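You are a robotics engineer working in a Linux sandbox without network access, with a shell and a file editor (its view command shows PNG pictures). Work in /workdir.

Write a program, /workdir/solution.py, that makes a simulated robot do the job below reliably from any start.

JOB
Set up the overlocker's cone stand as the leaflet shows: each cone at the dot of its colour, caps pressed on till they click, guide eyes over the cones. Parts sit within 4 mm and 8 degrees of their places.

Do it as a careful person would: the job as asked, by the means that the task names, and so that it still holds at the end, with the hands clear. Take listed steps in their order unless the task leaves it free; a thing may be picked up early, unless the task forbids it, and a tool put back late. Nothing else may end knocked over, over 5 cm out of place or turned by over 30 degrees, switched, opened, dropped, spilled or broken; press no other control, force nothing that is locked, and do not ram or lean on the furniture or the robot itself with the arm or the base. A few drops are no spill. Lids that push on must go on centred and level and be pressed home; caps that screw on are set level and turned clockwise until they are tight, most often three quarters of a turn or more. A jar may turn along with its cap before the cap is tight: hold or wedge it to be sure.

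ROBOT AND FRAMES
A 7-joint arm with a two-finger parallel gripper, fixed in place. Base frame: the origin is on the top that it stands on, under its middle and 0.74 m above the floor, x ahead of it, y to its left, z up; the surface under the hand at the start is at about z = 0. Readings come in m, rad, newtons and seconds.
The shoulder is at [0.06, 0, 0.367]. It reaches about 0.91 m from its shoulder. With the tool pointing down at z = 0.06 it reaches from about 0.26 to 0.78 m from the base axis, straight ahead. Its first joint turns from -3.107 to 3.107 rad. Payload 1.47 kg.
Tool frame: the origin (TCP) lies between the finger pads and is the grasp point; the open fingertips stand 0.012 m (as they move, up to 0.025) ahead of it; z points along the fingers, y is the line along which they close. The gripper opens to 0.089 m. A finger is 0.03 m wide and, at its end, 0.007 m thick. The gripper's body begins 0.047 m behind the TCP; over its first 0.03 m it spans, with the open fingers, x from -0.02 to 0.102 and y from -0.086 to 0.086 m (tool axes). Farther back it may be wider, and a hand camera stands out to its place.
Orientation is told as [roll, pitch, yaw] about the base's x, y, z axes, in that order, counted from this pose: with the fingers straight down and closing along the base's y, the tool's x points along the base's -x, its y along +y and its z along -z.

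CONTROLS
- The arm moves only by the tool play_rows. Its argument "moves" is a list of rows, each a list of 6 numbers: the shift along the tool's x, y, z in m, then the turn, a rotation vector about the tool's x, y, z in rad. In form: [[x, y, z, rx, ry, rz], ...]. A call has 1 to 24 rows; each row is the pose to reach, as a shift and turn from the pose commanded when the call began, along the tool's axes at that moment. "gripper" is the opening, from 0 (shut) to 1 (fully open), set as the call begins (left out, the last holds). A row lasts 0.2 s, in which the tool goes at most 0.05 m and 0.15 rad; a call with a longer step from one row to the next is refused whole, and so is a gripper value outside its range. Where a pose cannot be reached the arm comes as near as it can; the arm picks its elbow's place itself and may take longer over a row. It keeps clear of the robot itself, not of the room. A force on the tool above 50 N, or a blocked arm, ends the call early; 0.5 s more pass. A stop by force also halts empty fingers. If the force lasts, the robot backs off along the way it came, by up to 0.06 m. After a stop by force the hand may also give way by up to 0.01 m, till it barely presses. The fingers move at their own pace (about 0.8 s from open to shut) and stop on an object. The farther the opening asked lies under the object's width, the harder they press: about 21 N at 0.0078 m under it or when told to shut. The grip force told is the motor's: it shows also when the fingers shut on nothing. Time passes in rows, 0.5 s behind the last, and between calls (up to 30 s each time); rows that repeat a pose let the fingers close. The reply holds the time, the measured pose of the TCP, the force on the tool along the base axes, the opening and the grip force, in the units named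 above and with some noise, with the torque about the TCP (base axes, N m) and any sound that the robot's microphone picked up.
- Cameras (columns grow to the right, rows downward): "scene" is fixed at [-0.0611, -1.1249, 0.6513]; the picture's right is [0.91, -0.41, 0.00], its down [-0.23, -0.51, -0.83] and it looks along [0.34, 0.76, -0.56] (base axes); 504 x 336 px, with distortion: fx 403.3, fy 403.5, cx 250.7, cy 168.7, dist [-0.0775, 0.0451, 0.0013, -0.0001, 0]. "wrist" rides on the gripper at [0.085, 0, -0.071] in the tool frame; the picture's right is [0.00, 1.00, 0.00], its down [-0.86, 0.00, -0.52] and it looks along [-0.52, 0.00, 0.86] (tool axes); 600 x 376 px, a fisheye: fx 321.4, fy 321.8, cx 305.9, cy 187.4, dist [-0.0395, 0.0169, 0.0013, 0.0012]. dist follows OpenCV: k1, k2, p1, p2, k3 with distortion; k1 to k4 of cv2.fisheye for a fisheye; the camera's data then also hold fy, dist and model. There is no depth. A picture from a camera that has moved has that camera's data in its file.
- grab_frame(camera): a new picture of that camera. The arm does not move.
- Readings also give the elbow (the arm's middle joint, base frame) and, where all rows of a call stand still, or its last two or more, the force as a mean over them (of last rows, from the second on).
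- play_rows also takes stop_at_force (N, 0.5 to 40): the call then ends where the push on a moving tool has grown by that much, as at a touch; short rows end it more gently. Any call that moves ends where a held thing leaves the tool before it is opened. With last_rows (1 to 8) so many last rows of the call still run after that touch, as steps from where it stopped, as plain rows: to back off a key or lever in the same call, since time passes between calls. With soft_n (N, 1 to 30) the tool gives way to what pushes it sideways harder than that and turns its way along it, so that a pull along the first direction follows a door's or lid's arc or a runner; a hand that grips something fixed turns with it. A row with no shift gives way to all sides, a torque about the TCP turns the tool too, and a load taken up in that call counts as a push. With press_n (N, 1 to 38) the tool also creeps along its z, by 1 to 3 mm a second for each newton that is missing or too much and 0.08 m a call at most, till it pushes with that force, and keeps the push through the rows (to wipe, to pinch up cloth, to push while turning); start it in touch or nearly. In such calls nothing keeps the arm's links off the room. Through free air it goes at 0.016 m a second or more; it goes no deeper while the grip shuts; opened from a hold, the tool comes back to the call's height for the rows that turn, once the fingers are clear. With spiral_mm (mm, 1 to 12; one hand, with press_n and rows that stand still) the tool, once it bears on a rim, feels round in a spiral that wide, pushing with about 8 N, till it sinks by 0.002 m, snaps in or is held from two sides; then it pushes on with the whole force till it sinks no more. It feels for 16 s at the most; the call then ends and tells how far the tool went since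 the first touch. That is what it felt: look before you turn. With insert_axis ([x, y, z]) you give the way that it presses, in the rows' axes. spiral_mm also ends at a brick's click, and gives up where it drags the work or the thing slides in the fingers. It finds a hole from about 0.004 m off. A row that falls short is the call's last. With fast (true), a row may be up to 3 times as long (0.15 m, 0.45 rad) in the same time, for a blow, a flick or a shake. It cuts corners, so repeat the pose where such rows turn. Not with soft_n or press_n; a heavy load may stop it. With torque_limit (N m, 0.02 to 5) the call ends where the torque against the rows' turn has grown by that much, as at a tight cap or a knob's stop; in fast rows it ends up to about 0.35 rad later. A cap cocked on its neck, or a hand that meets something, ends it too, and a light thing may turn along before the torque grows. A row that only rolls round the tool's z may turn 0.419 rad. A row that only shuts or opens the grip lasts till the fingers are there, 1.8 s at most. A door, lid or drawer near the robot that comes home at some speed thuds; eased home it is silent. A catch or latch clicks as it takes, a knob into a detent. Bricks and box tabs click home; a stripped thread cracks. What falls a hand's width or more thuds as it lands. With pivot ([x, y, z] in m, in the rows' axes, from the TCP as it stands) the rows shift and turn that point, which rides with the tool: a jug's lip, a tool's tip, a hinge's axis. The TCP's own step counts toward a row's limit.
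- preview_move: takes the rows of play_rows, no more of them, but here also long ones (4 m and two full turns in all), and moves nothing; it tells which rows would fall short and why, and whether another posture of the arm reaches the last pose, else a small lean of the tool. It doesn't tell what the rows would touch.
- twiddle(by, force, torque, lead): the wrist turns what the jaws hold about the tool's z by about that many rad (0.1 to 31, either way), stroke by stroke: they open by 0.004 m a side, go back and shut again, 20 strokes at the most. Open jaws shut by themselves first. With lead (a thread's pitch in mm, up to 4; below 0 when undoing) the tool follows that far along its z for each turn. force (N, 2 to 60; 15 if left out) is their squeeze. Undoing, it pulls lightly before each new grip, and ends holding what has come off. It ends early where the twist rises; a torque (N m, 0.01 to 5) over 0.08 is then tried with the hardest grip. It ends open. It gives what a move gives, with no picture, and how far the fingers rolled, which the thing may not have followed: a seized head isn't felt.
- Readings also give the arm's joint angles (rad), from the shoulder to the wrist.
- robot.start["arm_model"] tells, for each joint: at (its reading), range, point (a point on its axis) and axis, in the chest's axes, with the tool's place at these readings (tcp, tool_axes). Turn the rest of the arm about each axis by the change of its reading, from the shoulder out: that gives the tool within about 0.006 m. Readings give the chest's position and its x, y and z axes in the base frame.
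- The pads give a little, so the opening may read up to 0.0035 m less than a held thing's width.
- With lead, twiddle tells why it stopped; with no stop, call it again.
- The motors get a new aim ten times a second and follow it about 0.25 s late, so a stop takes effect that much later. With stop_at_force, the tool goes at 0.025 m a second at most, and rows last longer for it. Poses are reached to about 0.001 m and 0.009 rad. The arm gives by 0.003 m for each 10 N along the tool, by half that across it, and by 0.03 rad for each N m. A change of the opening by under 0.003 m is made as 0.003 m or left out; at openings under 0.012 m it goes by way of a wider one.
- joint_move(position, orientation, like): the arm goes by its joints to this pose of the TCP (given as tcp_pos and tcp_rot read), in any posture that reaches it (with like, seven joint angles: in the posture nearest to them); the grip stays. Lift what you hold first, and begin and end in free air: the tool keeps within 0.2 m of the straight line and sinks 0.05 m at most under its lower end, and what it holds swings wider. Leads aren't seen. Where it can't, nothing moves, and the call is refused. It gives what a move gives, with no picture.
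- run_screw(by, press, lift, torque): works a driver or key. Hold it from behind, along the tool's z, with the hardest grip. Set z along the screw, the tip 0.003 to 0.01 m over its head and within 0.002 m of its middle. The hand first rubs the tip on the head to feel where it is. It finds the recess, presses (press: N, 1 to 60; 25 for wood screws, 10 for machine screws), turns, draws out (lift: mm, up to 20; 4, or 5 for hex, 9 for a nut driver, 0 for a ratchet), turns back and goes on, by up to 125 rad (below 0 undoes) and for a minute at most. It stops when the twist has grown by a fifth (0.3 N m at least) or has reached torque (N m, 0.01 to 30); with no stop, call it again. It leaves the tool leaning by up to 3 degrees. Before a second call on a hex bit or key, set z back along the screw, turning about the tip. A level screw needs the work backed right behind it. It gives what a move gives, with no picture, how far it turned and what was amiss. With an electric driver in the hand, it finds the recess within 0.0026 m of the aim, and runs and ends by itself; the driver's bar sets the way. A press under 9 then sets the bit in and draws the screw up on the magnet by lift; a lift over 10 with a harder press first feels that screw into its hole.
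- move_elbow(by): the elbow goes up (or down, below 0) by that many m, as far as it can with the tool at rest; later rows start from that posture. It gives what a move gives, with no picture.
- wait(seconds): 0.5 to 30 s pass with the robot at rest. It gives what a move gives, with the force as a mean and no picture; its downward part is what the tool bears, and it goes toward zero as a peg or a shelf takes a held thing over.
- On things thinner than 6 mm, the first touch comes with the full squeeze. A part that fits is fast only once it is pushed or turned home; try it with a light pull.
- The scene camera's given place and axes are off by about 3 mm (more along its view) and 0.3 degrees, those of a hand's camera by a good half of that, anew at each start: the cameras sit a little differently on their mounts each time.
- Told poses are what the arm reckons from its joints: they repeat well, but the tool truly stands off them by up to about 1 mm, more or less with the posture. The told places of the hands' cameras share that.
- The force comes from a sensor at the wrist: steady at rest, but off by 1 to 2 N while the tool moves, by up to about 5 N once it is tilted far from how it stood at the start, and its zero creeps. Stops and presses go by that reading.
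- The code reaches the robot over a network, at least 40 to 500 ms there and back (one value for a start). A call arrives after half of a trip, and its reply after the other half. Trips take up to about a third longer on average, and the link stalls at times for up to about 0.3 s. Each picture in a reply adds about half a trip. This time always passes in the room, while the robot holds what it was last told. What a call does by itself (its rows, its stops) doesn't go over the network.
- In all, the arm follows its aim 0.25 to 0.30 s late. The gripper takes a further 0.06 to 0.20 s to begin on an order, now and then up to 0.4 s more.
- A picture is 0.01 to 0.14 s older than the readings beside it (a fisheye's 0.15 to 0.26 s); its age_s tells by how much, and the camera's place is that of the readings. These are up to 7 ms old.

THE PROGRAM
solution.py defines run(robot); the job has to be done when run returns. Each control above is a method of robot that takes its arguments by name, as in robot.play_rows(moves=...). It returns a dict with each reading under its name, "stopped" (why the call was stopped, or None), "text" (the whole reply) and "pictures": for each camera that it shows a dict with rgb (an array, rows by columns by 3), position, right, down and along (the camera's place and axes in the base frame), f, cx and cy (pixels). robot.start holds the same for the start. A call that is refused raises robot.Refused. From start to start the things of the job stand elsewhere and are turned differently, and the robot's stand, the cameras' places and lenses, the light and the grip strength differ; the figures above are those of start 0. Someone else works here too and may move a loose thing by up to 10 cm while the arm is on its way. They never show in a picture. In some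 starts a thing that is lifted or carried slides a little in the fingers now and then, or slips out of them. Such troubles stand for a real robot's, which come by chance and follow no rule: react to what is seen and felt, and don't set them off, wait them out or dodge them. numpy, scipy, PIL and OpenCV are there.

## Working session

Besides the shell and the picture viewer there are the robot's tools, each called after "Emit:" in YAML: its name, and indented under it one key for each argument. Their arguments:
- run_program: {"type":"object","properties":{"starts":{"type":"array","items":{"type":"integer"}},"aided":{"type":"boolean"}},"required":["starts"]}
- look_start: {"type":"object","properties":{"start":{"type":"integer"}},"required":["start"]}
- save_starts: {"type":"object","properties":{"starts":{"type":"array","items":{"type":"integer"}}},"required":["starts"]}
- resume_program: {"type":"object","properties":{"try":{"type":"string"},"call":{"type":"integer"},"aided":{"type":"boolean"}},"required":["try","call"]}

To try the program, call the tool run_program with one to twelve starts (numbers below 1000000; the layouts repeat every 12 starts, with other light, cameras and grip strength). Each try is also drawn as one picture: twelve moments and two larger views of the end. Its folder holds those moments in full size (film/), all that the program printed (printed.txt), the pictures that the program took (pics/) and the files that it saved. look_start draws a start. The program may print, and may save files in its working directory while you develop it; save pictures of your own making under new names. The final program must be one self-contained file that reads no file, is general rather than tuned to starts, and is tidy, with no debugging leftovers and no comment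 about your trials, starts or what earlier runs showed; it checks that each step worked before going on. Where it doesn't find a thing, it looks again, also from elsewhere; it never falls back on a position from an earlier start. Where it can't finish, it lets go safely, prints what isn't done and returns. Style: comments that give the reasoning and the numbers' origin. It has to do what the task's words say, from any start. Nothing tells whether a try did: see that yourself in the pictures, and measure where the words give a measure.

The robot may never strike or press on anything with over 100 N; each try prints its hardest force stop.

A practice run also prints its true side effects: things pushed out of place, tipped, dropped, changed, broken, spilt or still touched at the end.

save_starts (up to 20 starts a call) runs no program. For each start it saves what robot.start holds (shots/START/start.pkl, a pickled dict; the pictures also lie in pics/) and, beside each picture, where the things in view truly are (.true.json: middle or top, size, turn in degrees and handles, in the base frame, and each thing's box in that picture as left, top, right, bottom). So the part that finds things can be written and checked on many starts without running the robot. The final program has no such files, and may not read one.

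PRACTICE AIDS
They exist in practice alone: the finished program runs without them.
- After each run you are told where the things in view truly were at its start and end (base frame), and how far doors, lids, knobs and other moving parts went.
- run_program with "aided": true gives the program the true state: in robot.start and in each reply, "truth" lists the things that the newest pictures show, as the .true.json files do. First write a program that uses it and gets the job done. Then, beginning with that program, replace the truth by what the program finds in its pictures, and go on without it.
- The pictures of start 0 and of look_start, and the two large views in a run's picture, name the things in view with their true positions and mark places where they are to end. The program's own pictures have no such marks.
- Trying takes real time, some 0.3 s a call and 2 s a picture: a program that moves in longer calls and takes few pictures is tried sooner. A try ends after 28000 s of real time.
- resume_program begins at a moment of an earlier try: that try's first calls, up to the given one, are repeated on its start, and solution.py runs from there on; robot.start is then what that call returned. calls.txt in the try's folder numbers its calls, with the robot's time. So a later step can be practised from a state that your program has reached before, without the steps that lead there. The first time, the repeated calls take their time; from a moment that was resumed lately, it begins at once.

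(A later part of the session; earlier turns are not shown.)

```bash
cd /workdir && cat src/30_camera.py src/35_spotting.py
```

```text
# ---------------------------------------------------------------- pictures

class View:
    """One picture with its camera, and the (shape, pose) pairs of the hand that stand in it."""

    def __init__(self, picture, hand=()):
        left, _, right = np.linalg.svd(np.array([picture["right"], picture["down"], picture["along"]], float).T)
        self.told = pose(picture["position"], left @ right)
        self.pose = self.told
        self.focal = np.array([picture["f"], picture.get("fy", picture["f"])], float)
        self.middle = np.array([picture["cx"], picture["cy"]], float)
        self.dist = np.array(picture.get("dist", np.zeros(5)), float)
        self.fisheye = picture.get("model") == "fisheye"
        self.rgb = np.asarray(picture["rgb"], np.float32)
        self.smooth = cv2.GaussianBlur(self.rgb, (0, 0), 0.6)
        # Brightness, red against green and blue against green, as logarithms: the difference between two
        # neighbouring places then depends neither on the light nor on the camera's colour cast.
        self.tones = np.log(self.smooth + 6) @ np.float32([[1 / 3, 1, 0], [1 / 3, -1, -1], [1 / 3, 0, 1]])
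        self.size = np.array(self.rgb.shape[1::-1])
        self.hand = list(hand)
        # Grain: the median size of what a light blur takes away; edges are too few to count in it.
        self.grain = float(np.median(np.abs(self.rgb - cv2.GaussianBlur(self.rgb, (0, 0), 1.2))))

    @property
    def eye(self):
        return self.pose[:3, 3]

    def _bend(self, angle):
        k = self.dist
        return 1 + k[0] * angle ** 2 + k[1] * angle ** 4 + k[2] * angle ** 6 + k[3] * angle ** 8

    def project(self, points):
        x, y, z = np.moveaxis((np.asarray(points, float) - self.eye) @ self.pose[:3, :3], -1, 0)
        if self.fisheye:
            radius = np.hypot(x, y) + 1e-12
            angle = np.minimum(np.arctan2(radius, z), 1.5)
            flat = np.stack([x, y], -1) * (angle * self._bend(angle) / radius)[..., None]
        else:
            x, y = np.clip([x, y] / np.maximum(z, 1e-6), -2, 2)
            k1, k2, p1, p2, k3 = self.dist
            r2 = x * x + y * y
            gain = 1 + k1 * r2 + k2 * r2 ** 2 + k3 * r2 ** 3
            flat = np.stack([x * gain + 2 * p1 * x * y + p2 * (r2 + 2 * x * x),
                             y * gain + p1 * (r2 + 2 * y * y) + 2 * p2 * x * y], -1)
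        return flat * self.focal + self.middle

    def rays(self, pixels):
        flat = (np.asarray(pixels, float) - self.middle) / self.focal
        if self.fisheye:
            bent = np.linalg.norm(flat, axis=-1, keepdims=True) + 1e-12
            angle = bent
            for _ in range(8):
                angle = bent / self._bend(angle)
            local = np.concatenate([flat / bent * np.sin(angle), np.cos(angle)], -1)
        else:
            straight = cv2.undistortPoints(flat.reshape(-1, 1, 2), np.eye(3), self.dist).reshape(flat.shape)
            local = unit(np.concatenate([straight, np.ones_like(flat[..., :1])], -1))
        return local @ self.pose[:3, :3].T

    def on_level(self, pixels, z):
        """Where the pixels' rays meet the level plane at height z."""
        rays = self.rays(pixels)
        return self.eye + rays * ((z - self.eye[2]) / np.minimum(rays[..., 2], -1e-3))[..., None]

    def within(self, pixels, border=4):
        return np.all((pixels > border) & (pixels < self.size - 1 - border), -1)

    def colours(self, pixels, image=None):
        pixels = np.asarray(pixels, np.float32)
        flat = pixels.reshape(-1, pixels.shape[-2], 2)
        out = cv2.remap(self.smooth if image is None else image, flat, None, cv2.INTER_LINEAR,
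                        borderMode=cv2.BORDER_REPLICATE)
        return out.reshape(*pixels.shape[:-1], -1)

    def tone(self, points):
        return self.colours(self.project(points), self.tones)

    def shows(self, points, blockers=(), grow=0.001):
        """Which points lie in the picture with nothing known in front of them."""
        shown = self.within(self.project(points))
        # The camera sits up to 2.5 mm off its told place on the hand, so the fingers get that margin.
        shown[shown] = ~(hidden(points[shown], self.eye, self.hand, 0.0025)
                         | hidden(points[shown], self.eye, blockers, grow))
        return shown


# ---------------------------------------------------------------- fitting a shape to the edges in pictures

class Outline:
    """The visible edge points of a shape at a pose in one view, with their normals in the picture."""

    def __init__(self, view, shape, where, blockers):
        self.pixel = np.linalg.norm(apply(where, shape.centre) - view.eye) / view.focal[0]
        points, tangents = shape.edges(apply(inverse(where), view.eye), 3 * self.pixel)
        self.all = len(points)
        shown = view.shows(apply(where, points), blockers)
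        self.view, self.local = view, points[shown]
        self.points = apply(where, self.local)
        self.pixels = view.project(self.points)
        self.along = unit(view.project(self.points + 1e-4 * tangents[shown] @ where[:3, :3].T) - self.pixels)
        self.normals = self.along[:, ::-1] * [1, -1]

    def contrast(self, offsets):
        """Colour change per pixel across each edge point, at these offsets along its normal."""
        at = self.pixels[:, None] + offsets[:, None] * self.normals[:, None]
        step, side = 0.6 * self.normals[:, None], self.along[:, None]
        change = sum(self.view.colours(at + step + k * side) - self.view.colours(at - step + k * side)
                     for k in (-1, 0, 1))
        return np.sqrt((change ** 2).mean(-1)) / 3.6

    def trust(self, contrast):
        """0 for what grain or soft shading gives, near 1 for a plain edge."""
        floor = 1.0 + 0.6 * self.view.grain
        return np.clip((contrast - floor) / (contrast + 2 * floor), 0, 1)

    def nearest_edges(self, reach):
        """For each point the offset to the likeliest edge within reach, and the trust in it."""
        offsets = np.arange(-reach - 0.5, reach + 0.51, 0.5)
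        contrast = self.contrast(offsets)
        before, here, after = contrast[:, :-2], contrast[:, 1:-1], contrast[:, 2:]
        merit = self.trust(here) * ((here >= before) & (here > after)) * np.exp(-(offsets[1:-1] / reach) ** 2)
        rows, best = np.arange(len(merit)), merit.argmax(1)
        before, here, after = before[rows, best], here[rows, best], after[rows, best]
        fine = np.clip(0.5 * (before - after) / np.minimum(before - 2 * here + after, -1e-6), -0.5, 0.5)
        return offsets[best + 1] + 0.5 * fine, self.trust(here) * (merit[rows, best] > 0)

    def best_shift(self, moves):
        """Of these small shifts of the whole shape, the one that lays most of the outline on edges."""
        pixels = self.view.project(self.points + moves[:, None])
        step = 0.8 * self.normals
        change = self.view.colours(pixels + step) - self.view.colours(pixels - step)
        return self.trust(np.sqrt((change ** 2).mean(-1)) / 1.6).sum(1)


class Fit:
    """A fitted pose. `support` is the share of the visible outline that lies on edges, `seen` the share of
    the outline that is visible, `spread` the covariance of shift and turn (base axes)."""

    def __init__(self, where, support=0.0, seen=0.0, spread=np.eye(6)):
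        self.pose, self.support, self.seen, self.spread = where, support, seen, spread


def search(views, shape, guess, blockers, moves):
    """The guess, shifted by the one of `moves` that suits the pictures best."""
    outlines = [Outline(view, shape, guess, blockers) for view in views]
    score = sum(outline.best_shift(moves) for outline in outlines if len(outline.points))
    return shifted(guess, moves[np.argmax(score)]) if np.ndim(score) else guess


def grid(reach, step, a=(1, 0, 0), b=(0, 1, 0)):
    ticks = np.arange(-round(reach / step), round(reach / step) + 1) * step
    return np.array([i * np.asarray(a, float) + j * np.asarray(b, float) for i in ticks for j in ticks])


def fit(views, shape, guess, doubt, blockers=(), reaches=(4, 3, 2, 2, 1.5), prior=None, axes=np.eye(3)):
    """Gauss-Newton fit of the pose to the edges. `doubt` holds the standard deviations of the prior's shift
    and turn along `axes`; a tiny one locks that freedom."""
    prior = guess if prior is None else prior
    frame = np.kron(np.eye(2), axes)
    stiffness = frame @ np.diag(np.asarray(doubt, float) ** -2) @ frame.T
    where, result = guess, Fit(guess)
    for reach in reaches:
        slopes, misses, trusts, plays, total = [], [], [], [], 0
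        for view in views:
            outline = Outline(view, shape, where, blockers)
            total += outline.all
            if len(outline.points) < 4:
                continue
            # Close up, the shapes' own error of 0.6 mm is more than a pixel.
            play = max(1.0, 0.0006 / outline.pixel)
            miss, trust = outline.nearest_edges(np.round(2 * reach * play) / 2)
            by_shift = np.stack([((view.project(outline.points + 1e-5 * axis) - outline.pixels)
                                  * outline.normals).sum(1) / 1e-5 for axis in np.eye(3)], 1)
            slopes.append(np.c_[by_shift, np.cross(outline.points - where[:3, 3], by_shift)])
            misses.append(miss)
            trusts.append(trust)
            plays.append(np.full(len(miss), play))
        if not slopes:
            return Fit(where)
        play, trust = np.concatenate(plays), np.concatenate(trusts)
        slope, miss = np.vstack(slopes) / play[:, None], np.concatenate(misses) / play
        off = np.r_[where[:3, 3] - prior[:3, 3], rotvec(where[:3, :3] @ prior[:3, :3].T)]
        step = np.zeros(6)
        for _ in range(5):
            # Edges are found to 0.25 px, but neighbours err alike: all points together count as 40 at most.
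            weight = trust / (1 + ((miss - slope @ step) / (0.3 * reach)) ** 2) ** 2
            weight *= min(1, 40 / (weight.sum() + 1e-9)) / 0.25 ** 2
            normal = slope.T @ (slope * weight[:, None]) + stiffness
            step = np.linalg.solve(normal, slope.T @ (weight * miss) - stiffness @ off)
        where = pose(where[:3, 3] + step[:3], turn(*step[3:]) @ where[:3, :3])
        support = np.mean((trust > 0.1) & (np.abs(miss - slope @ step) < 1.0))
        result = Fit(where, support, len(miss) / total, np.linalg.inv(normal))
    return result


# ---------------------------------------------------------------- spotting things on the table

class Look:
    """How a thing stands out from the table: pairs of points on it and beside it (its own x and y, at the
    height `level`), and the step in tone between them with its tolerance. With no step, any strong colour."""

    def __init__(self, level, inner, outer, step=None, tolerance=None, yaws=(0.0,)):
        self.level, self.inner, self.outer = level, np.array(inner, float), np.array(outer, float)
        self.step, self.tolerance, self.yaws = step, tolerance, yaws

    @classmethod
    def disc(cls, level, inner, outer, *tone):
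        spokes = circle((0, 0, 0), 1, 0.5)[0]
        return cls(level, inner * spokes, outer * spokes, *tone)

    @classmethod
    def slab(cls, level, inner, outer, *tone):
        """From the half sizes of a rectangle on the thing and one around it; tried at every 4 degrees."""
        spots = [(x, side, 0) for x in np.linspace(-1, 1, 6) for side in (-1, 1)]
        ends = [(-1, 0, 0), (1, 0, 0)] * 2
        return cls(level, np.multiply(spots + ends, (*inner, 0)),
                   np.vstack([np.multiply(spots, (inner[0], outer[1], 0)), np.multiply(ends, (*outer, 0))]),
                   *tone, np.radians(np.arange(0, 180, 4)))

    def likeness(self, step):
        if self.step is None:
            return np.clip((np.hypot(step[..., 1], step[..., 2]) - 0.3) / 0.2, 0, 1)
        miss = (step - np.float32(self.step)) / np.float32(self.tolerance)
        return np.exp(-np.einsum("...i,...i", miss, miss))

    def steps(self, view, where, blockers=()):
        """The steps in tone that the view shows round a thing standing at this pose."""
        inner, outer = (apply(where, points + self.level * UP) for points in (self.inner, self.outer))
        shown = view.shows(inner, blockers) & view.shows(outer, blockers)
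        return (view.tone(inner) - view.tone(outer))[shown]

    def spot(self, view, middle, reach, cell=0.003, least=0.3):
        """(score, pose) for each place within reach of the middle that looks like the thing."""
        margin = int(np.linalg.norm(self.outer, axis=1).max() / cell) + 2
        ticks = np.arange(-int(reach / cell) - margin, int(reach / cell) + margin + 1) * cell
        places = np.stack(np.meshgrid(middle[0] + ticks, middle[1] + ticks, self.level, indexing="ij"), -1)[:, :, 0]
        pixels = view.project(places)
        tones = view.colours(pixels, view.tones) * view.within(pixels, 0)[..., None]
        count = len(ticks) - 2 * margin

        def moved(by):
            i, j = margin + np.round(by[:2] / cell).astype(int)
            return tones[i:i + count, j:j + count]

        scores = np.array([np.mean([self.likeness(moved(turn(z=yaw) @ a) - moved(turn(z=yaw) @ b))
                                    for a, b in zip(self.inner, self.outer)], 0) for yaw in self.yaws])
        score = ndimage.gaussian_filter(scores.max(0), 1)
        peaks = np.argwhere((score > least) & (score == ndimage.maximum_filter(score, 9)))
        return [(score[i, j], pose(places[i + margin, j + margin] * [1, 1, 0], turn(z=self.yaws[scores[:, i, j].argmax()])))
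                for i, j in peaks]


# The steps are medians over pictures of the kit in varied light; the tolerances cover their scatter.
LOOKS = {
    "stand": Look.slab(0.013, (0.135, 0.04), (0.168, 0.07), (0.36, 0.03, -0.07), (0.25, 0.08, 0.09)),
    "bar": Look.slab(0.012, (0.108, 0), (0.14, 0.024), (-0.18, -0.055, 0.06), (0.3, 0.05, 0.05)),
    "block": Look.disc(0.028, 0.018, 0.055, (0, 0.18, -0.27), (0.35, 0.1, 0.13)),
    "cone": Look.disc(0.035, 0.017, 0.042),
    "pad": Look.disc(0.007, 0.016, 0.033, (-0.46, 0.03, 0.02), (0.2, 0.08, 0.08)),
    "holder": Look.disc(0.014, 0.007, 0.026, (-1.0, 0.02, 0), (0.45, 0.12, 0.12)),
    "cap": Look.disc(0.006, 0.007, 0.022, (0.36, 0.03, -0.04), (0.25, 0.08, 0.08)),
}
```

```bash
cd /workdir && cat src/40_kinematics.py src/50_arm.py
```

```text
# ---------------------------------------------------------------- the arm's kinematics

class Chain:
    """The arm as the start's arm_model tells it; all methods take stacks of postures or poses."""

    def __init__(self, start):
        model = start["arm_model"]
        chest = pose(start["chest position"], np.array(start["chest axes"], float).T)
        self.zero, self.limits = np.array(model["at"], float), np.array(model["range"], float)
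        self.points, self.axes = apply(chest, model["point"]), unit(np.array(model["axis"], float) @ chest[:3, :3].T)
        self.tool = chest @ pose(model["tcp"], Rotation.from_matrix(np.array(model["tool_axes"]).T).as_matrix())

    def forward(self, joints):
        """Tool poses, and each joint's point and axis."""
        moved = np.tile(np.eye(4), (len(joints), 1, 1))
        points, axes = [], []
        for point, axis, angle in zip(self.points, self.axes, (joints - self.zero).T):
            points.append(moved[:, :3, :3] @ point + moved[:, :3, 3])
            axes.append(moved[:, :3, :3] @ axis)
            cross = np.cross(np.eye(3), axis)
            step = np.tile(np.eye(4), (len(joints), 1, 1))
            step[:, :3, :3] += np.sin(angle)[:, None, None] * cross + (1 - np.cos(angle))[:, None, None] * cross @ cross
            step[:, :3, 3] = point - step[:, :3, :3] @ point
            moved = moved @ step
        return moved @ self.tool, np.stack(points, 1), np.stack(axes, 1)

    def solve(self, tools, joints, rounds=30, upright=0.3):
        """Damped least squares from these postures. The spare freedom draws joint 3 to zero, which keeps
        the elbow above the line from shoulder to wrist. Gives the postures and whether each got there."""
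        joints = np.array(joints, float)
        for count in range(rounds + 1):
            now, points, axes = self.forward(joints)
            # A radian counts as 0.25 m, the length of the hand.
            miss = np.c_[tools[:, :3, 3] - now[:, :3, 3],
                         0.25 * rotvec(tools[:, :3, :3] @ now[:, :3, :3].transpose(0, 2, 1))]
            if count == rounds:
                return joints, np.linalg.norm(miss, axis=1) < 0.001
            slope = np.concatenate([np.cross(axes, now[:, None, :3, 3] - points), 0.25 * axes], 2)
            back = slope @ np.linalg.inv(slope.transpose(0, 2, 1) @ slope + 2e-5 * np.eye(6))
            spare = np.zeros_like(joints)
            spare[:, 2] = -upright * joints[:, 2] * (count < rounds - 3)
            step = spare + (back @ (miss - (spare[:, None] @ slope)[:, 0])[..., None])[..., 0]
            step /= np.maximum(1, np.abs(step).max(1, keepdims=True) / 0.4)
            joints = np.clip(joints + step, *self.limits.T)

    def plain(self, tools):
        """The elbow-up postures for these tool poses, from a first guess that bends the arm as two links."""
        azimuth, radius, z, side = np.array([polar(tool) for tool in tools]).T[:4]
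        back = np.c_[radius, z] - HAND_LENGTH * np.c_[(tools[:, :2, 2] * np.c_[np.cos(azimuth), np.sin(azimuth)]).sum(1),
                                                      tools[:, 2, 2]]
        # Shoulder at 0.367; links of 0.298 and 0.351, bent against their joints' zeros by 0.177 and 0.4 rad.
        out, rise = back[:, 0] - 0.076, back[:, 1] - 0.367
        span = np.clip(np.hypot(out, rise), 0.15, 0.64)
        shoulder = np.arctan2(out, rise) - np.arccos((0.298 ** 2 + span ** 2 - 0.351 ** 2) / (2 * 0.298 * span)) - 0.177
        elbow = np.arccos((span ** 2 - 0.298 ** 2 - 0.351 ** 2) / (2 * 0.298 * 0.351)) + 0.4
        guess = np.c_[azimuth, shoulder, 0 * z, elbow, 0 * z, np.pi - shoulder - elbow, -side]
        return self.solve(tools, np.clip(guess, *self.limits.T))

    def slack(self, joints):
        """Distance from the nearest joint limit in rad; the elbow is straight at 0.4, which counts as one."""
        return np.minimum(np.minimum(joints - self.limits[:, 0], self.limits[:, 1] - joints).min(1), joints[:, 3] - 0.45)

    def links(self, joints):
        """Middles of balls of 0.055 m that enclose the forearm and the wrist."""
        points = self.forward(joints)[1]
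        share = np.linspace(0, 1, 7)[:, None]
        forearm = points[:, None, 3] * (1 - share) + points[:, None, 4] * share
        return np.concatenate([forearm, (points[:, None, 4] + points[:, None, 6]) / 2], 1)


HAND_LENGTH = 0.247
DOWN = np.diag([-1.0, 1.0, -1.0])


def hand_turn(side, tilt=0.0, roll=0.0):
    """Tool axes with the camera towards the heading `side`; a tilt above 0 leans the hand that way too."""
    return turn(z=side + np.pi) @ DOWN @ turn(y=-tilt) @ turn(x=roll)


def polar(tool):
    """Azimuth and radius about the arm's first axis, height, the camera's side from outward, tilt and roll."""
    out = tool[:3, 3] - AXIS
    yaw, pitch, roll = Rotation.from_matrix(DOWN @ tool[:3, :3]).as_euler("ZYX")
    return np.array([heading(out), np.hypot(out[0], out[1]), out[2], wrap(np.pi - yaw - heading(out)), -pitch, roll])


def from_polar(azimuth, radius, z, side, tilt=0.0, roll=0.0):
    return pose(AXIS + [radius * np.cos(azimuth), radius * np.sin(azimuth), z], hand_turn(azimuth + side, tilt, roll))


def straight(a, b, step=0.04):
    """Poses from a (left out) to b, at steps that a row may take."""
    length, angle = gap(a, b)
    count = max(1, int(np.ceil(max(length / step, angle / (3 * step)))))
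    spin = rotvec(a[:3, :3].T @ b[:3, :3])
    return [pose(a[:3, 3] + share * (b[:3, 3] - a[:3, 3]), a[:3, :3] @ turn(*share * spin))
            for share in np.arange(1, count + 1) / count]


def curved(corners, step=0.04):
    """Poses along legs that are straight in polar terms. They pass round the arm's column, and the camera
    never swings through the inward side, where the last joint has its stop."""
    poses = []
    for a, b in zip(corners, corners[1:]):
        d = b - a
        length = np.linalg.norm([d[0] * max(a[1], b[1]), d[1], d[2]])
        angle = np.linalg.norm([d[0] + d[3], d[4], d[5]])
        count = int(np.ceil(max(length / step, angle / (3 * step)) - 1e-6))
        poses += [from_polar(*(a + d * (i + 1) / count)) for i in range(count)]
    return poses


def clearance(points, obstacles, enough=0.05):
    """For each stack of points (n, m, 3) its least distance to the (shape, pose) obstacles, up to `enough`."""
    least = np.full(points.shape[:2], enough)
    for shape, where in obstacles:
        corners = apply(where, shape.skin)
        near = np.all((points > corners.min(0) - enough) & (points < corners.max(0) + enough), -1)
        if near.any():
            least[near] = np.minimum(least[near], shape.distance(apply(inverse(where), points[near])))
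    return least.min(1)


def carried(tools, points):
    """The points of the tool frame at each of the tool poses."""
    tools = np.asarray(tools)
    return points @ tools[:, :3, :3].transpose(0, 2, 1) + tools[:, None, :3, 3]


# ---------------------------------------------------------------- moving the arm

class Setback(Exception):
    """A step did not work out; the job goes on with another look and another try."""


class Arm:
    """The robot's calls, with the last readings and the pose last commanded, from which rows count."""

    def __init__(self, robot):
        self.robot, self.chain = robot, Chain(robot.start)
        self.clicks = 0
        self._read(robot.start, None)

    def _read(self, reply, aim):
        self.reply, self.joints, self.width = reply, np.array(reply["joint angles"]), reply["width"]
        self.clicks += any(sound in str(reply.get("heard")) for sound in ("snap", "click"))
        self.tool = pose(reply["tcp_pos"], Rotation.from_euler("xyz", reply["tcp_rot"]).as_matrix() @ DOWN)
        # Poses are reached to 1 mm and 0.009 rad. A wider gap means that the robot has given up the aim or
        # that the reckoning has drifted.
        if aim is None or reply["stopped"] or np.any(np.array(gap(aim, self.tool)) > (0.0013, 0.009)):
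            aim = self.tool
        self.aim = aim

    def rows(self, poses):
        local = inverse(self.aim) @ np.asarray(poses)
        return np.c_[local[:, :3, 3], rotvec(local[:, :3, :3])].tolist()

    def play(self, poses, rest=1, **options):
        """Goes through the poses and stays for `rest` more rows. False if the robot stopped on the way."""
        poses = list(poses) + [poses[-1]] * rest
        while poses:
            # 18 rows of 0.12 rad stay well under half a turn, where rotation vectors would flip.
            some, poses = poses[:18], poses[18:]
            self._read(self.robot.play_rows(moves=self.rows(some), **options), some[-1])
            if self.reply["stopped"]:
                return False
        return True

    def go(self, goal, step=0.04, **options):
        return self.play(straight(self.aim, goal, step), **options)

    def feel(self, goal, force=3.0, step=0.004):
        """Creeps to the goal, and stops at a touch. True if nothing was in the way. A stop comes about a
        row late, so the step is also how far the tool pushes on."""
        start, way = self.aim, unit(goal[:3, 3] - self.aim[:3, 3])
        free = self.go(goal, step, rest=0, stop_at_force=force)
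        on_line = pose(start[:3, 3] + way * (way @ (self.tool - start)[:3, 3]), goal[:3, :3])
        if not free and np.all(np.array(gap(on_line, self.tool)) < (0.003, 0.02)):
            self.aim = on_line
        return free

    def press_down(self, force, rows, **options):
        self.play([self.aim] * rows, press_n=force, insert_axis=(-self.aim[2, :3]).tolist(), **options)

    def grip(self, opening):
        self.play([self.aim], gripper=share_of(opening))

    def holds(self, grip):
        """Whether the fingers press on something; empty ones reach the opening asked, with no force."""
        return self.reply["grip_force"] > 1.5 and self.width > grip.shut + 0.0005

    def allows(self, poses):
        """The robot's own word on reach and on meeting itself."""
        poses = np.asarray(poses)
        some = poses[np.unique(np.linspace(0, len(poses) - 1, 24).round().astype(int))]
        return "would fall short" not in self.robot.preview_move(moves=self.rows(some))

    def swing_to(self, goal):
        """Goes by the joints to the elbow-up posture of a pose high above the table."""
        angles = Rotation.from_matrix(goal[:3, :3] @ DOWN).as_euler("xyz")
        like = self.chain.plain(goal[None])[0][0]
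        self._read(self.robot.joint_move(position=goal[:3, 3].tolist(), orientation=angles.tolist(),
                                         like=like.tolist()), goal)

    def picture(self, camera):
        return self.robot.grab_frame(camera=camera)["pictures"][camera]


def share_of(opening):
    return float(np.clip(opening / FULL_OPENING, 0, 1))
```

```bash
cd /workdir && cat src/60_bench.py src/70_planning.py
```

```text
# ---------------------------------------------------------------- what stands where

# Standard deviations of shift and turn for a fit: of a round thing flat on the table, of any other, of a
# thing left free, and of the arm's own reckoning of where its camera is.
STANDS_ROUND = (0.01, 0.01, 1e-5, 1e-5, 1e-5, 1e-5)
STANDS_FLAT = (0.01, 0.01, 1e-5, 1e-5, 1e-5, 0.1)
FREE = (0.01, 0.01, 0.01, 0.03, 0.03, 0.03)
RECKONING = (0.0006, 0.0006, 0.0006, 0.001, 0.001, 0.001)

ROUND = ("pad", "holder", "cone", "cap")
COUNT = {"block": 1, "cone": 4, "bar": 1, "pad": 4, "holder": 4, "cap": 4}
# The leaflet's steps in their order, each as the kind of part and its pin.
STEPS = [(kind, pin) for kind in ROUND for pin in range(4)] + [("mast", None), ("bar", None)]
# Height of each part's foot in its place, and where it first meets its pin, socket or mast. Holders and
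# cones stand on the 8 mm pads; the mast reaches 14 mm into the bar.
SEATS = {"pad": PLATE_TOP, "holder": PLATE_TOP + 0.008, "cone": PLATE_TOP + 0.008, "cap": PIN_SHOULDER,
         "mast": PLATE_TOP, "bar": PLATE_TOP + MAST_LENGTH - 0.014}
ENTRIES = {**dict.fromkeys(ROUND, PIN_TOP), "mast": SOCKET_TOP, "bar": PLATE_TOP + MAST_LENGTH}
# Turns in degrees to try on a first guess: the block is spotted without its turn, the bar without its side.
YAWS = {"block": range(0, 90, 10), "bar": (-2, 0, 2, 178, 180, 182)}


class Part:
    def __init__(self, kind, where, hue=0.0, merit=1.0):
        self.kind, self.shape, self.pose, self.hue, self.merit = kind, SHAPES[kind], where, hue, merit

    @property
    def middle(self):
        return apply(self.pose, self.shape.centre)


def hue_of(look, views, where, blockers):
    steps = np.vstack([look.steps(view, where, blockers) for view in views])
    return heading(np.median(steps, 0)[1:]) if len(steps) else np.nan


class Bench:
    """The stand, the leaflet and the parts, as far as the pictures have shown them. `mounted` holds, for
    each step done, the part's pose on the stand; `gaps` are places where a part was lost sight of."""

    def __init__(self):
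        self.stand = self.leaflet = None
        self.hues, self.loose, self.gaps, self.mounted = [], [], [], {}
        # The camera's true seat against its told one, and the covariance of that and of the stand's pose.
        # The seat is told to about 2 mm, twice that along the view, and 0.004 rad.
        self.mount, self.doubt = np.eye(4), np.diag([0.002, 0.002] + [0.004] * 4 + [0] * 6) ** 2

    def on_stand(self, without=None):
        return [(SHAPES[step[0]], self.stand @ where) for step, where in self.mounted.items() if step != without]

    def things(self, without=None):
        """(shape, pose) of all that is known to be there, but for one loose part or one step's part."""
        fixed = [(MOUNT, np.eye(4)), (STAND, self.stand), (LEAFLET, self.leaflet)]
        return ([thing for thing in fixed if thing[1] is not None] + self.on_stand(without)
                + [(part.shape, part.pose) for part in self.loose if part is not without])

    def all(self, kind):
        return [part for part in self.loose if part.kind == kind]

    def seat(self, step):
        """Where the step's part belongs, in the stand's frame. The mast has play, and the bar follows its top."""
        kind, pin = step
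        if kind == "bar":
            top = apply(self.mounted["mast", None], MAST_LENGTH * UP)
            return pose((top[0], top[1], SEATS[kind]))
        return pose((0, SOCKET_Y, SEATS[kind]) if pin is None else (PIN_X[pin], 0, SEATS[kind]))

    def find_stand(self, views):
        """The plate shows as a pale slab; its pins, dots and socket tell which way round it stands."""
        found = sorted((hit for view in views for hit in LOOKS["stand"].spot(view, (0.3, 0), 0.8, 0.007, 0.3)),
                       key=lambda hit: -hit[0])
        guesses = [where @ pose(rotation=turn(z=flip)) @ pose((0, -STAND.centre[1], 0))
                   for (_, where), flip in itertools.product(found[:3], (0, np.pi))]
        fits = []
        for guess, view in itertools.product(guesses, views):
            load = [(SHAPES[step[0]], guess @ where) for step, where in self.mounted.items()]
            fits.append(fit([view], STAND, search([view], STAND, guess, load, grid(0.014, 0.002)), STANDS_FLAT, load))
        best = max(fits, key=lambda one: one.support * one.seen, default=Fit(None))
        note("find stand", best.support, best.seen)
        if best.support > 0.7:
            self.stand = best.pose
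            self.loosen(0.02)
        return best.support > 0.7

    def loosen(self, by):
        """Allows for the stand having moved by about that much, also at the ends of its 0.3 m."""
        self.doubt[6:, 6:] += np.diag([by, by, 0, 0, 0, by / 0.15]) ** 2

    def sight_stand(self, view):
        """Fits the stand in one picture of the hand's camera; False if the picture does not bear it out. A
        good fit updates both the stand's place and the camera's seat, as in a Kalman filter."""
        view.pose, guess = view.told @ self.mount, self.stand
        if self.doubt[6, 6] > 0.002 ** 2:
            guess = search([view], STAND, guess, self.on_stand(), grid(0.012, 0.0015))
        found = fit([view], STAND, guess, FREE, self.on_stand(), reaches=(6, 4, 3, 2, 2, 1.5))
        miss = np.r_[(found.pose - self.stand)[:3, 3], rotvec(found.pose[:3, :3] @ self.stand[:3, :3].T)]
        note("sight stand support %.2f seen %.2f" % (found.support, found.seen), miss * 1e3)
        if found.support > 0.75 and found.seen > 0.25:
            axes = view.pose[:3, :3]
            lever = np.cross(axes.T, found.pose[:3, 3] - view.eye).T
            slope = np.c_[-np.block([[axes, lever], [0 * axes, axes]]), np.eye(6)]
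            noise = found.spread + np.diag(RECKONING) ** 2
            # Four standard deviations off, it is the stand that has moved.
            if np.any(miss[:2] ** 2 > 16 * np.diag(slope @ self.doubt @ slope.T + noise)[:2]):
                self.loosen(0.005)
            gain = self.doubt @ slope.T @ np.linalg.inv(slope @ self.doubt @ slope.T + noise)
            step, self.doubt = gain @ miss, self.doubt - gain @ slope @ self.doubt
            self.mount = self.mount @ pose(step[:3], turn(*step[3:6]))
            self.stand = pose(self.stand[:3, 3] + step[6:9], turn(z=step[11]) @ self.stand[:3, :3])
            view.pose = view.told @ self.mount
        return found.support > 0.7

    def read_stand(self, views):
        """Reads the dots' hues and finds the leaflet, which stands somewhere behind the stand."""
        dot = Look.disc(PLATE_TOP, 0.003, 0.011)
        self.hues = [hue_of(dot, views, self.stand @ pose((x, DOT_Y, 0)), []) for x in PIN_X]
        fits = []
        for yaw in np.linspace(-0.24, 0.24, 13):
            guess = self.stand @ pose((0, 0.19, 0.005), turn(z=yaw) @ turn(x=-LEAFLET_LEAN))
            guess = search(views, LEAFLET, guess, [], grid(0.12, 0.004, self.stand[:3, 0], 0.7 * self.stand[:3, 1]))
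            fits.append(fit(views, LEAFLET, guess, (0.02, 0.02, 0.003, 0.02, 1e-5, 0.1), axes=self.stand[:3, :3]))
        self.leaflet = max(fits, key=lambda one: one.support).pose
        note("hues", np.degrees(self.hues), "leaflet", max(one.support for one in fits))

    def seated(self, step, views):
        """The pose on the stand of the step's part, if the views show it within the task's 4 mm and 8
        degrees of its place. A cap stands 3 mm higher until it is pressed."""
        kind, seat = step[0], self.stand @ self.seat(step)
        doubt = (0.001, 0.001, 0.001, 0.015, 0.015, 1e-5 if kind in ROUND else 0.03)
        found = max((fit(views, SHAPES[kind], shifted(seat, rise * UP), doubt, self.things(step))
                     for rise in ((0, 0.003) if kind == "cap" else (0,))), key=lambda one: one.support)
        off, angle = gap(found.pose, seat)
        note("seated", step, "support %.2f seen %.2f" % (found.support, found.seen), (found.pose - seat)[:3, 3] * 1e3, angle)
        if found.support > 0.55 and off < (0.006 if kind == "cap" else 0.004) and angle < np.radians(8):
            return inverse(self.stand) @ found.pose if kind == "mast" else self.seat(step)

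    def confirm(self, kind, guess, views, without=None, reach=0.006, yaws=(0,)):
        """The part that stands upright within reach of the guess, if outline and colours both bear it out."""
        shape, look, blockers = SHAPES[kind], LOOKS[kind], self.things(without)
        views = [view for view in views if self.covers(view, kind, guess, without)]
        if not views:
            return None
        moves = grid(reach, reach / 10, guess[:3, 0] * (2 if kind == "bar" else 1), guess[:3, 1])
        guesses = [search(views, shape, guess @ pose(rotation=turn(z=yaw)), blockers, moves) for yaw in np.radians(yaws)]
        found = max((fit(views, shape, guess, STANDS_ROUND if kind in ROUND else STANDS_FLAT, blockers)
                     for guess in guesses), key=lambda one: one.support)
        steps = [look.steps(view, found.pose, blockers) for view in views]
        likeness = max((look.likeness(step).mean() for step in steps if len(step) >= 4), default=0)
        note("   confirm", kind, found.pose[:2, 3], "moved %.1f" % (1e3 * gap(found.pose, guess)[0]), len(views), "support %.2f like %.2f" % (found.support, likeness))
        # In the hand's shadow the colours are weak; a very clean outline then has to do.
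        if found.support > 0.55 and found.support + min(likeness, 0.3) > 0.85:
            return Part(kind, found.pose, hue_of(look, views, found.pose, blockers), found.support + likeness)

    def covers(self, view, kind, where, without=None, spokes=4):
        """Whether the view would show such a part there: near enough, and that many of its 12 sides."""
        return (np.linalg.norm(view.eye - where[:3, 3]) < 0.65
                and len(LOOKS[kind].steps(view, where, self.things(without))) >= spokes)

    def missing(self, kind):
        return COUNT[kind] - len(self.all(kind)) - sum(step[0] == kind for step in self.mounted)

    def lose(self, part):
        self.loose.remove(part)
        self.gaps.append(part.middle)

    def recheck(self, part, views):
        """Corrects a loose part's place from the views; False if it is not there any more."""
        if part.kind == "mast":
            found = fit(views, part.shape, part.pose, (0.002, 0.002, 0.0005, 0.008, 0.008, 0.03), self.things(part))
            note("   mast", found.support, (found.pose - part.pose)[:3, 3] * 1e3)
            seen = found if found.support > 0.55 else None
        else:
            seen = self.confirm(part.kind, part.pose, views, part)
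        if seen:
            part.pose = seen.pose
        else:
            self.lose(part)
        return bool(seen)

    def find_parts(self, kind, views, middle, reach):
        """Adds the best new finds of this kind, as many as are missing."""
        cell = 0.005 if kind == "bar" else 0.003
        hits = sorted((hit for view in views for hit in LOOKS[kind].spot(view, middle, reach, cell)), key=lambda hit: -hit[0])
        tried, found = [], []
        for _, guess in hits:
            centre = guess[:3, 3] + SHAPES[kind].centre[2] * UP
            if (len(tried) < 3 * COUNT[kind] + 1 and all(np.linalg.norm(centre - other) > 0.015 for other in tried)
                    and clearance(centre[None, None], self.things())[0] > 0.006):
                tried.append(centre)
                found.append(self.confirm(kind, guess, views, reach=0.016, yaws=YAWS.get(kind, (0,))))
        for part in sorted(filter(None, found), key=lambda part: -part.merit):
            if self.missing(kind) and clearance(part.middle[None, None], self.things())[0] > 0:
                self.loose.append(part)

    def update(self, views, middle, reach):
        """Checks the loose parts that these views cover well, and looks for all that are missing."""
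        for part in list(self.loose):
            if part.kind in LOOKS and any(self.covers(view, part.kind, part.pose, part, 9) for view in views):
                self.recheck(part, views)
        for kind in COUNT:
            if self.missing(kind):
                self.find_parts(kind, views, middle, reach)
        # The mast is too thin to spot from above; it stands in the middle of its block.
        if not self.all("mast") and ("mast", None) not in self.mounted:
            self.loose += [Part("mast", shifted(block.pose, MAST_REST * UP)) for block in self.all("block")]


class Load:
    """The part in the hand. `hold` is its pose in the tool's frame. One picture places it only to about 2 mm
    along the line of sight, but errs alike each time: so only the change since the first one counts."""

    def __init__(self, part, tool, width):
        self.part, self.grip, self.shape = part, GRIPS[part.kind], part.shape
        self.hold = inverse(tool) @ part.pose
        if part.kind in ROUND:
            self.hold = self.hold @ pose(rotation=turn(z=heading(self.hold[1, :2]) - np.pi / 2))
        # The fingers bring the part to their middle as they shut.
        self.hold[1, 3] -= apply(self.hold, (self.grip.floor + self.grip.depth) * UP)[1]
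        if part.kind == "pad":
            self.shape = Squeezed(part.shape, min(1, width / self.grip.width))
        self.seen, self.support = None, 0.0

    def follow(self, view, tool):
        """Fits the part in the view. Between the fingers it can only slide in their plane and turn about y."""
        axes = tool[:3, :3]
        doubt = (0.003, 0.0005, 0.003, 0.01, 0.05, 0.01)
        guess = tool @ self.hold if self.seen is None else view.pose @ self.seen
        found = fit([view], self.shape, guess, doubt, axes=axes)
        if self.seen is None:
            self.seen, self.support = inverse(view.pose) @ found.pose, found.support
            note("in hand first: support %.2f seen %.2f" % (found.support, found.seen), (found.pose - guess)[:3, 3] @ axes * 1e3, rotvec(found.pose[:3, :3] @ guess[:3, :3].T) @ axes)
            return
        if found.support < 0.85 * self.support:
            tips = tool @ pose((0, 0, 0.015))
            for pitch in np.linspace(-0.45, 0.45, 7):
                start = tips @ pose(rotation=turn(y=pitch)) @ inverse(tips) @ guess
                start = search([view], self.shape, start, [], grid(0.016, 0.001, axes[:, 0], axes[:, 2]))
                other = fit([view], self.shape, start, doubt, axes=axes)
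                if other.support * np.sqrt(other.seen) > 1.1 * found.support * np.sqrt(found.seen):
                    found = other
        points = self.shape.skin
        shift = np.linalg.norm(view.project(apply(found.pose, points)) - view.project(apply(guess, points)), axis=1).mean()
        note("in hand: support %.2f seen %.2f px %.1f" % (found.support, found.seen, shift), (found.pose - guess)[:3, 3] @ axes * 1e3, rotvec(found.pose[:3, :3] @ guess[:3, :3].T) @ axes)
        # Light and background alone move the fitted outline by up to 2 px.
        if found.support > max(0.4, 0.7 * self.support) and shift > 2:
            self.hold = inverse(tool) @ found.pose @ inverse(guess) @ tool @ self.hold
            self.seen = inverse(view.pose) @ found.pose


# ---------------------------------------------------------------- planning grasps and routes

class Grip:
    """How a kind of part is held. `floor` is the height over the part's foot of the fingers' lowest corner.
    A tilted finger meets the part's axis at most `rise` above that corner, and `depth` behind its tip."""

    def __init__(self, width, floor, rise, depth=0.0, sides=range(0, 360, 15)):
        self.width, self.floor, self.rise, self.depth, self.sides = width, floor, rise, depth, np.radians(sides)
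        # 7 mm a side to come in, 4 mm a side to let go; 9 mm under the width gives the full grip on a rigid
        # part, and about 5 N on the soft felt.
        self.open, self.loose, self.shut = width + 0.014, width + 0.008, width - 0.009

    def hold(self, side, tilt):
        """The tool's pose in the part's frame. The fingers' faces stay along the part's axis."""
        along = min(0.015, self.rise / max(abs(np.sin(tilt)), 1e-6))
        point = [np.sign(tilt) * (0.015 - along), 0, fingertip(self.width) - self.depth]
        axes = hand_turn(side, tilt)
        return pose((self.floor + along * abs(np.sin(tilt)) + self.depth * np.cos(tilt)) * UP - axes @ point, axes)


# Each floor keeps about 2 mm over the table or over the wider part of the thing below.
GRIPS = {"pad": Grip(0.0494, 0.0018, 0.0015), "holder": Grip(0.0154, 0.0258, 0.003),
         "cone": Grip(0.043, 0.036, 0.015, 0.014), "cap": Grip(0.0158, 0.0045, 0.003),
         "mast": Grip(0.0098, 0.16, 0.015, 0.014, range(0, 360, 90)), "bar": Grip(0.0198, 0.003, 0.004, sides=(0, 180))}
TILTS = (0, -0.2, 0.2, -0.35, 0.35, -0.5, 0.5, -0.65, 0.65, -0.8, -0.95, -1.1, -1.25)
# The hand looks at a part from this far back; a part waits this high over its pin while the hand looks.
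APPROACH, HOVER = 0.1, 0.02


def backed(tool, by):
    return tool @ pose((0, 0, -by))


def hull(opening):
    """Points all over the hand, in the tool's frame."""
    return np.vstack([HAND.skin, fingers(opening).skin])


def room(tools, points, obstacles):
    """For each tool pose, how far its points stay from the obstacles, up to 30 mm; none under the table."""
    points = carried(tools, points)
    return np.where(points[..., 2].min(1) > 0.0005, clearance(points, obstacles, 0.03), -1)


def strain(chain, tools, obstacles=()):
    """How awkward the arm is at these poses: 0 when easy, infinite out of reach or with the forearm within
    10 mm of an obstacle. Folded past 2.75 rad the elbow wanders aside; under 0.9 the arm is nearly straight."""
    joints, reached = chain.plain(np.asarray(tools))
    cost = 2 * np.maximum(joints[:, 3] - 2.75, 0) + 2 * np.maximum(0.9 - joints[:, 3], 0) + 0.05 * np.abs(joints[:, 6])
    clear = clearance(chain.links(joints), [thing for thing in obstacles if thing[0] is not MOUNT], 0.07) > 0.065
    return np.where(reached & clear & (chain.slack(joints) > 0.17) & (np.abs(joints[:, 6]) < 2.8), cost, np.inf)


def ranked(chain, stacks, costs, points, obstacles, least, tried=()):
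    """Yields the stacks of tool poses that are in reach and at least that clear: the easy, roomy ones first,
    and last those that are turned like a pose `tried` in vain."""
    stacks = np.asarray(stacks)
    costs = costs + np.maximum(strain(chain, stacks[:, 0], obstacles), strain(chain, stacks[:, -1], obstacles))
    for tool in tried:
        costs = costs + np.maximum(0, 1 - np.linalg.norm(rotvec(stacks[:, 0, :3, :3] @ tool[:3, :3].T), axis=1))
    queue = sorted((cost, False, index) for index, cost in enumerate(costs) if np.isfinite(cost))
    while queue:
        cost, checked, index = heapq.heappop(queue)
        if checked:
            yield stacks[index]
            continue
        free = room(stacks[index], points, obstacles).min()
        if free > least:
            heapq.heappush(queue, (cost + 40 * max(0.012 - free, 0), True, index))


def grasps(chain, part, obstacles, tried):
    """Stacks of poses from the grasp back along the fingers, which is the way the hand comes in."""
    grip = GRIPS[part.kind]
    choices = list(itertools.product(grip.sides, TILTS))
    stacks = [[backed(part.pose @ grip.hold(*choice), by) for by in np.linspace(0, APPROACH, 5)] for choice in choices]
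    return ranked(chain, stacks, np.abs(choices)[:, 1], hull(grip.open), obstacles, 0.003, tried)


def placings(chain, kind, hold, seat, entry, obstacles, tried=()):
    """Stacks of poses from where the part is let go up to where it hovers over the height `entry`."""
    grip, depth, low = GRIPS[kind], entry - seat[2, 3], 0
    if kind == "pad":
        # The pin is longer than the fingers: a pad is let go before the palm meets it, and slides down the rest.
        lifts = np.arange(0, 0.06, 0.002)
        pin = apply(hold, np.outer(np.linspace(0, depth, 30), UP)[None] - np.outer(lifts, UP)[:, None])
        low = lifts[np.argmax(HAND.distance(pin).min(1) > 0.007)]
    stacks = [[seat @ pose(height * UP, turn(z=side)) @ inverse(hold) for height in np.linspace(low, depth + HOVER, 5)]
              for side in (grip.sides if kind != "bar" else [0])]
    return ranked(chain, stacks, np.zeros(len(stacks)), hull(grip.loose), obstacles, 0.002, tried)


def route(arm, goal, points, obstacles):
    """Poses from where the hand is to the goal: up, across and down, as low as is clear by 20 mm (or nearly by
    as much as the two ends are). Near the arm's column and at full stretch it goes up on a slant."""
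    start, end = polar(arm.aim), polar(goal)
    ends = room([arm.aim, goal], points, obstacles)
    need = min(0.02, ends.min() - 0.2 * abs(ends.min()))
    heights = np.arange(max(start[2], end[2]), 0.46, 0.04) if ends[1] > 0 else []
    for height, (near, far) in itertools.product(heights, ((0.27, 0.8), (0.36, 0.7))):
        tops = [np.r_[corner[0], np.clip(corner[1], near, far), height, corner[3:]] for corner in (start, end)]
        corners = [start] + tops + [end]
        checked = curved(corners, 0.015) + [goal]
        if (room(checked, points, obstacles).min() >= need
                and np.isfinite(strain(arm.chain, checked[:2:-3] or [goal], obstacles)).all()):
            return curved(corners) + [goal]


def overlook(target, side=0.0, height=0.42):
    """A pose whose camera looks down at a place from that height: from straight above at middle distance,
    from further out near the arm's column, from further in at the end of its reach."""
    out = (target - AXIS)[:2]
    azimuth, distance = heading(out), np.linalg.norm(out)
    radius = min(max(0.3 + 0.42 * distance, distance), 0.74)
    axes = hand_turn(azimuth + side, np.arctan2(radius - distance, height) * np.cos(side) - 0.54 * np.cos(side / 2))
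    return pose(from_polar(azimuth, radius, height, 0)[:3, 3] - axes @ CAMERA_AT, axes)
```

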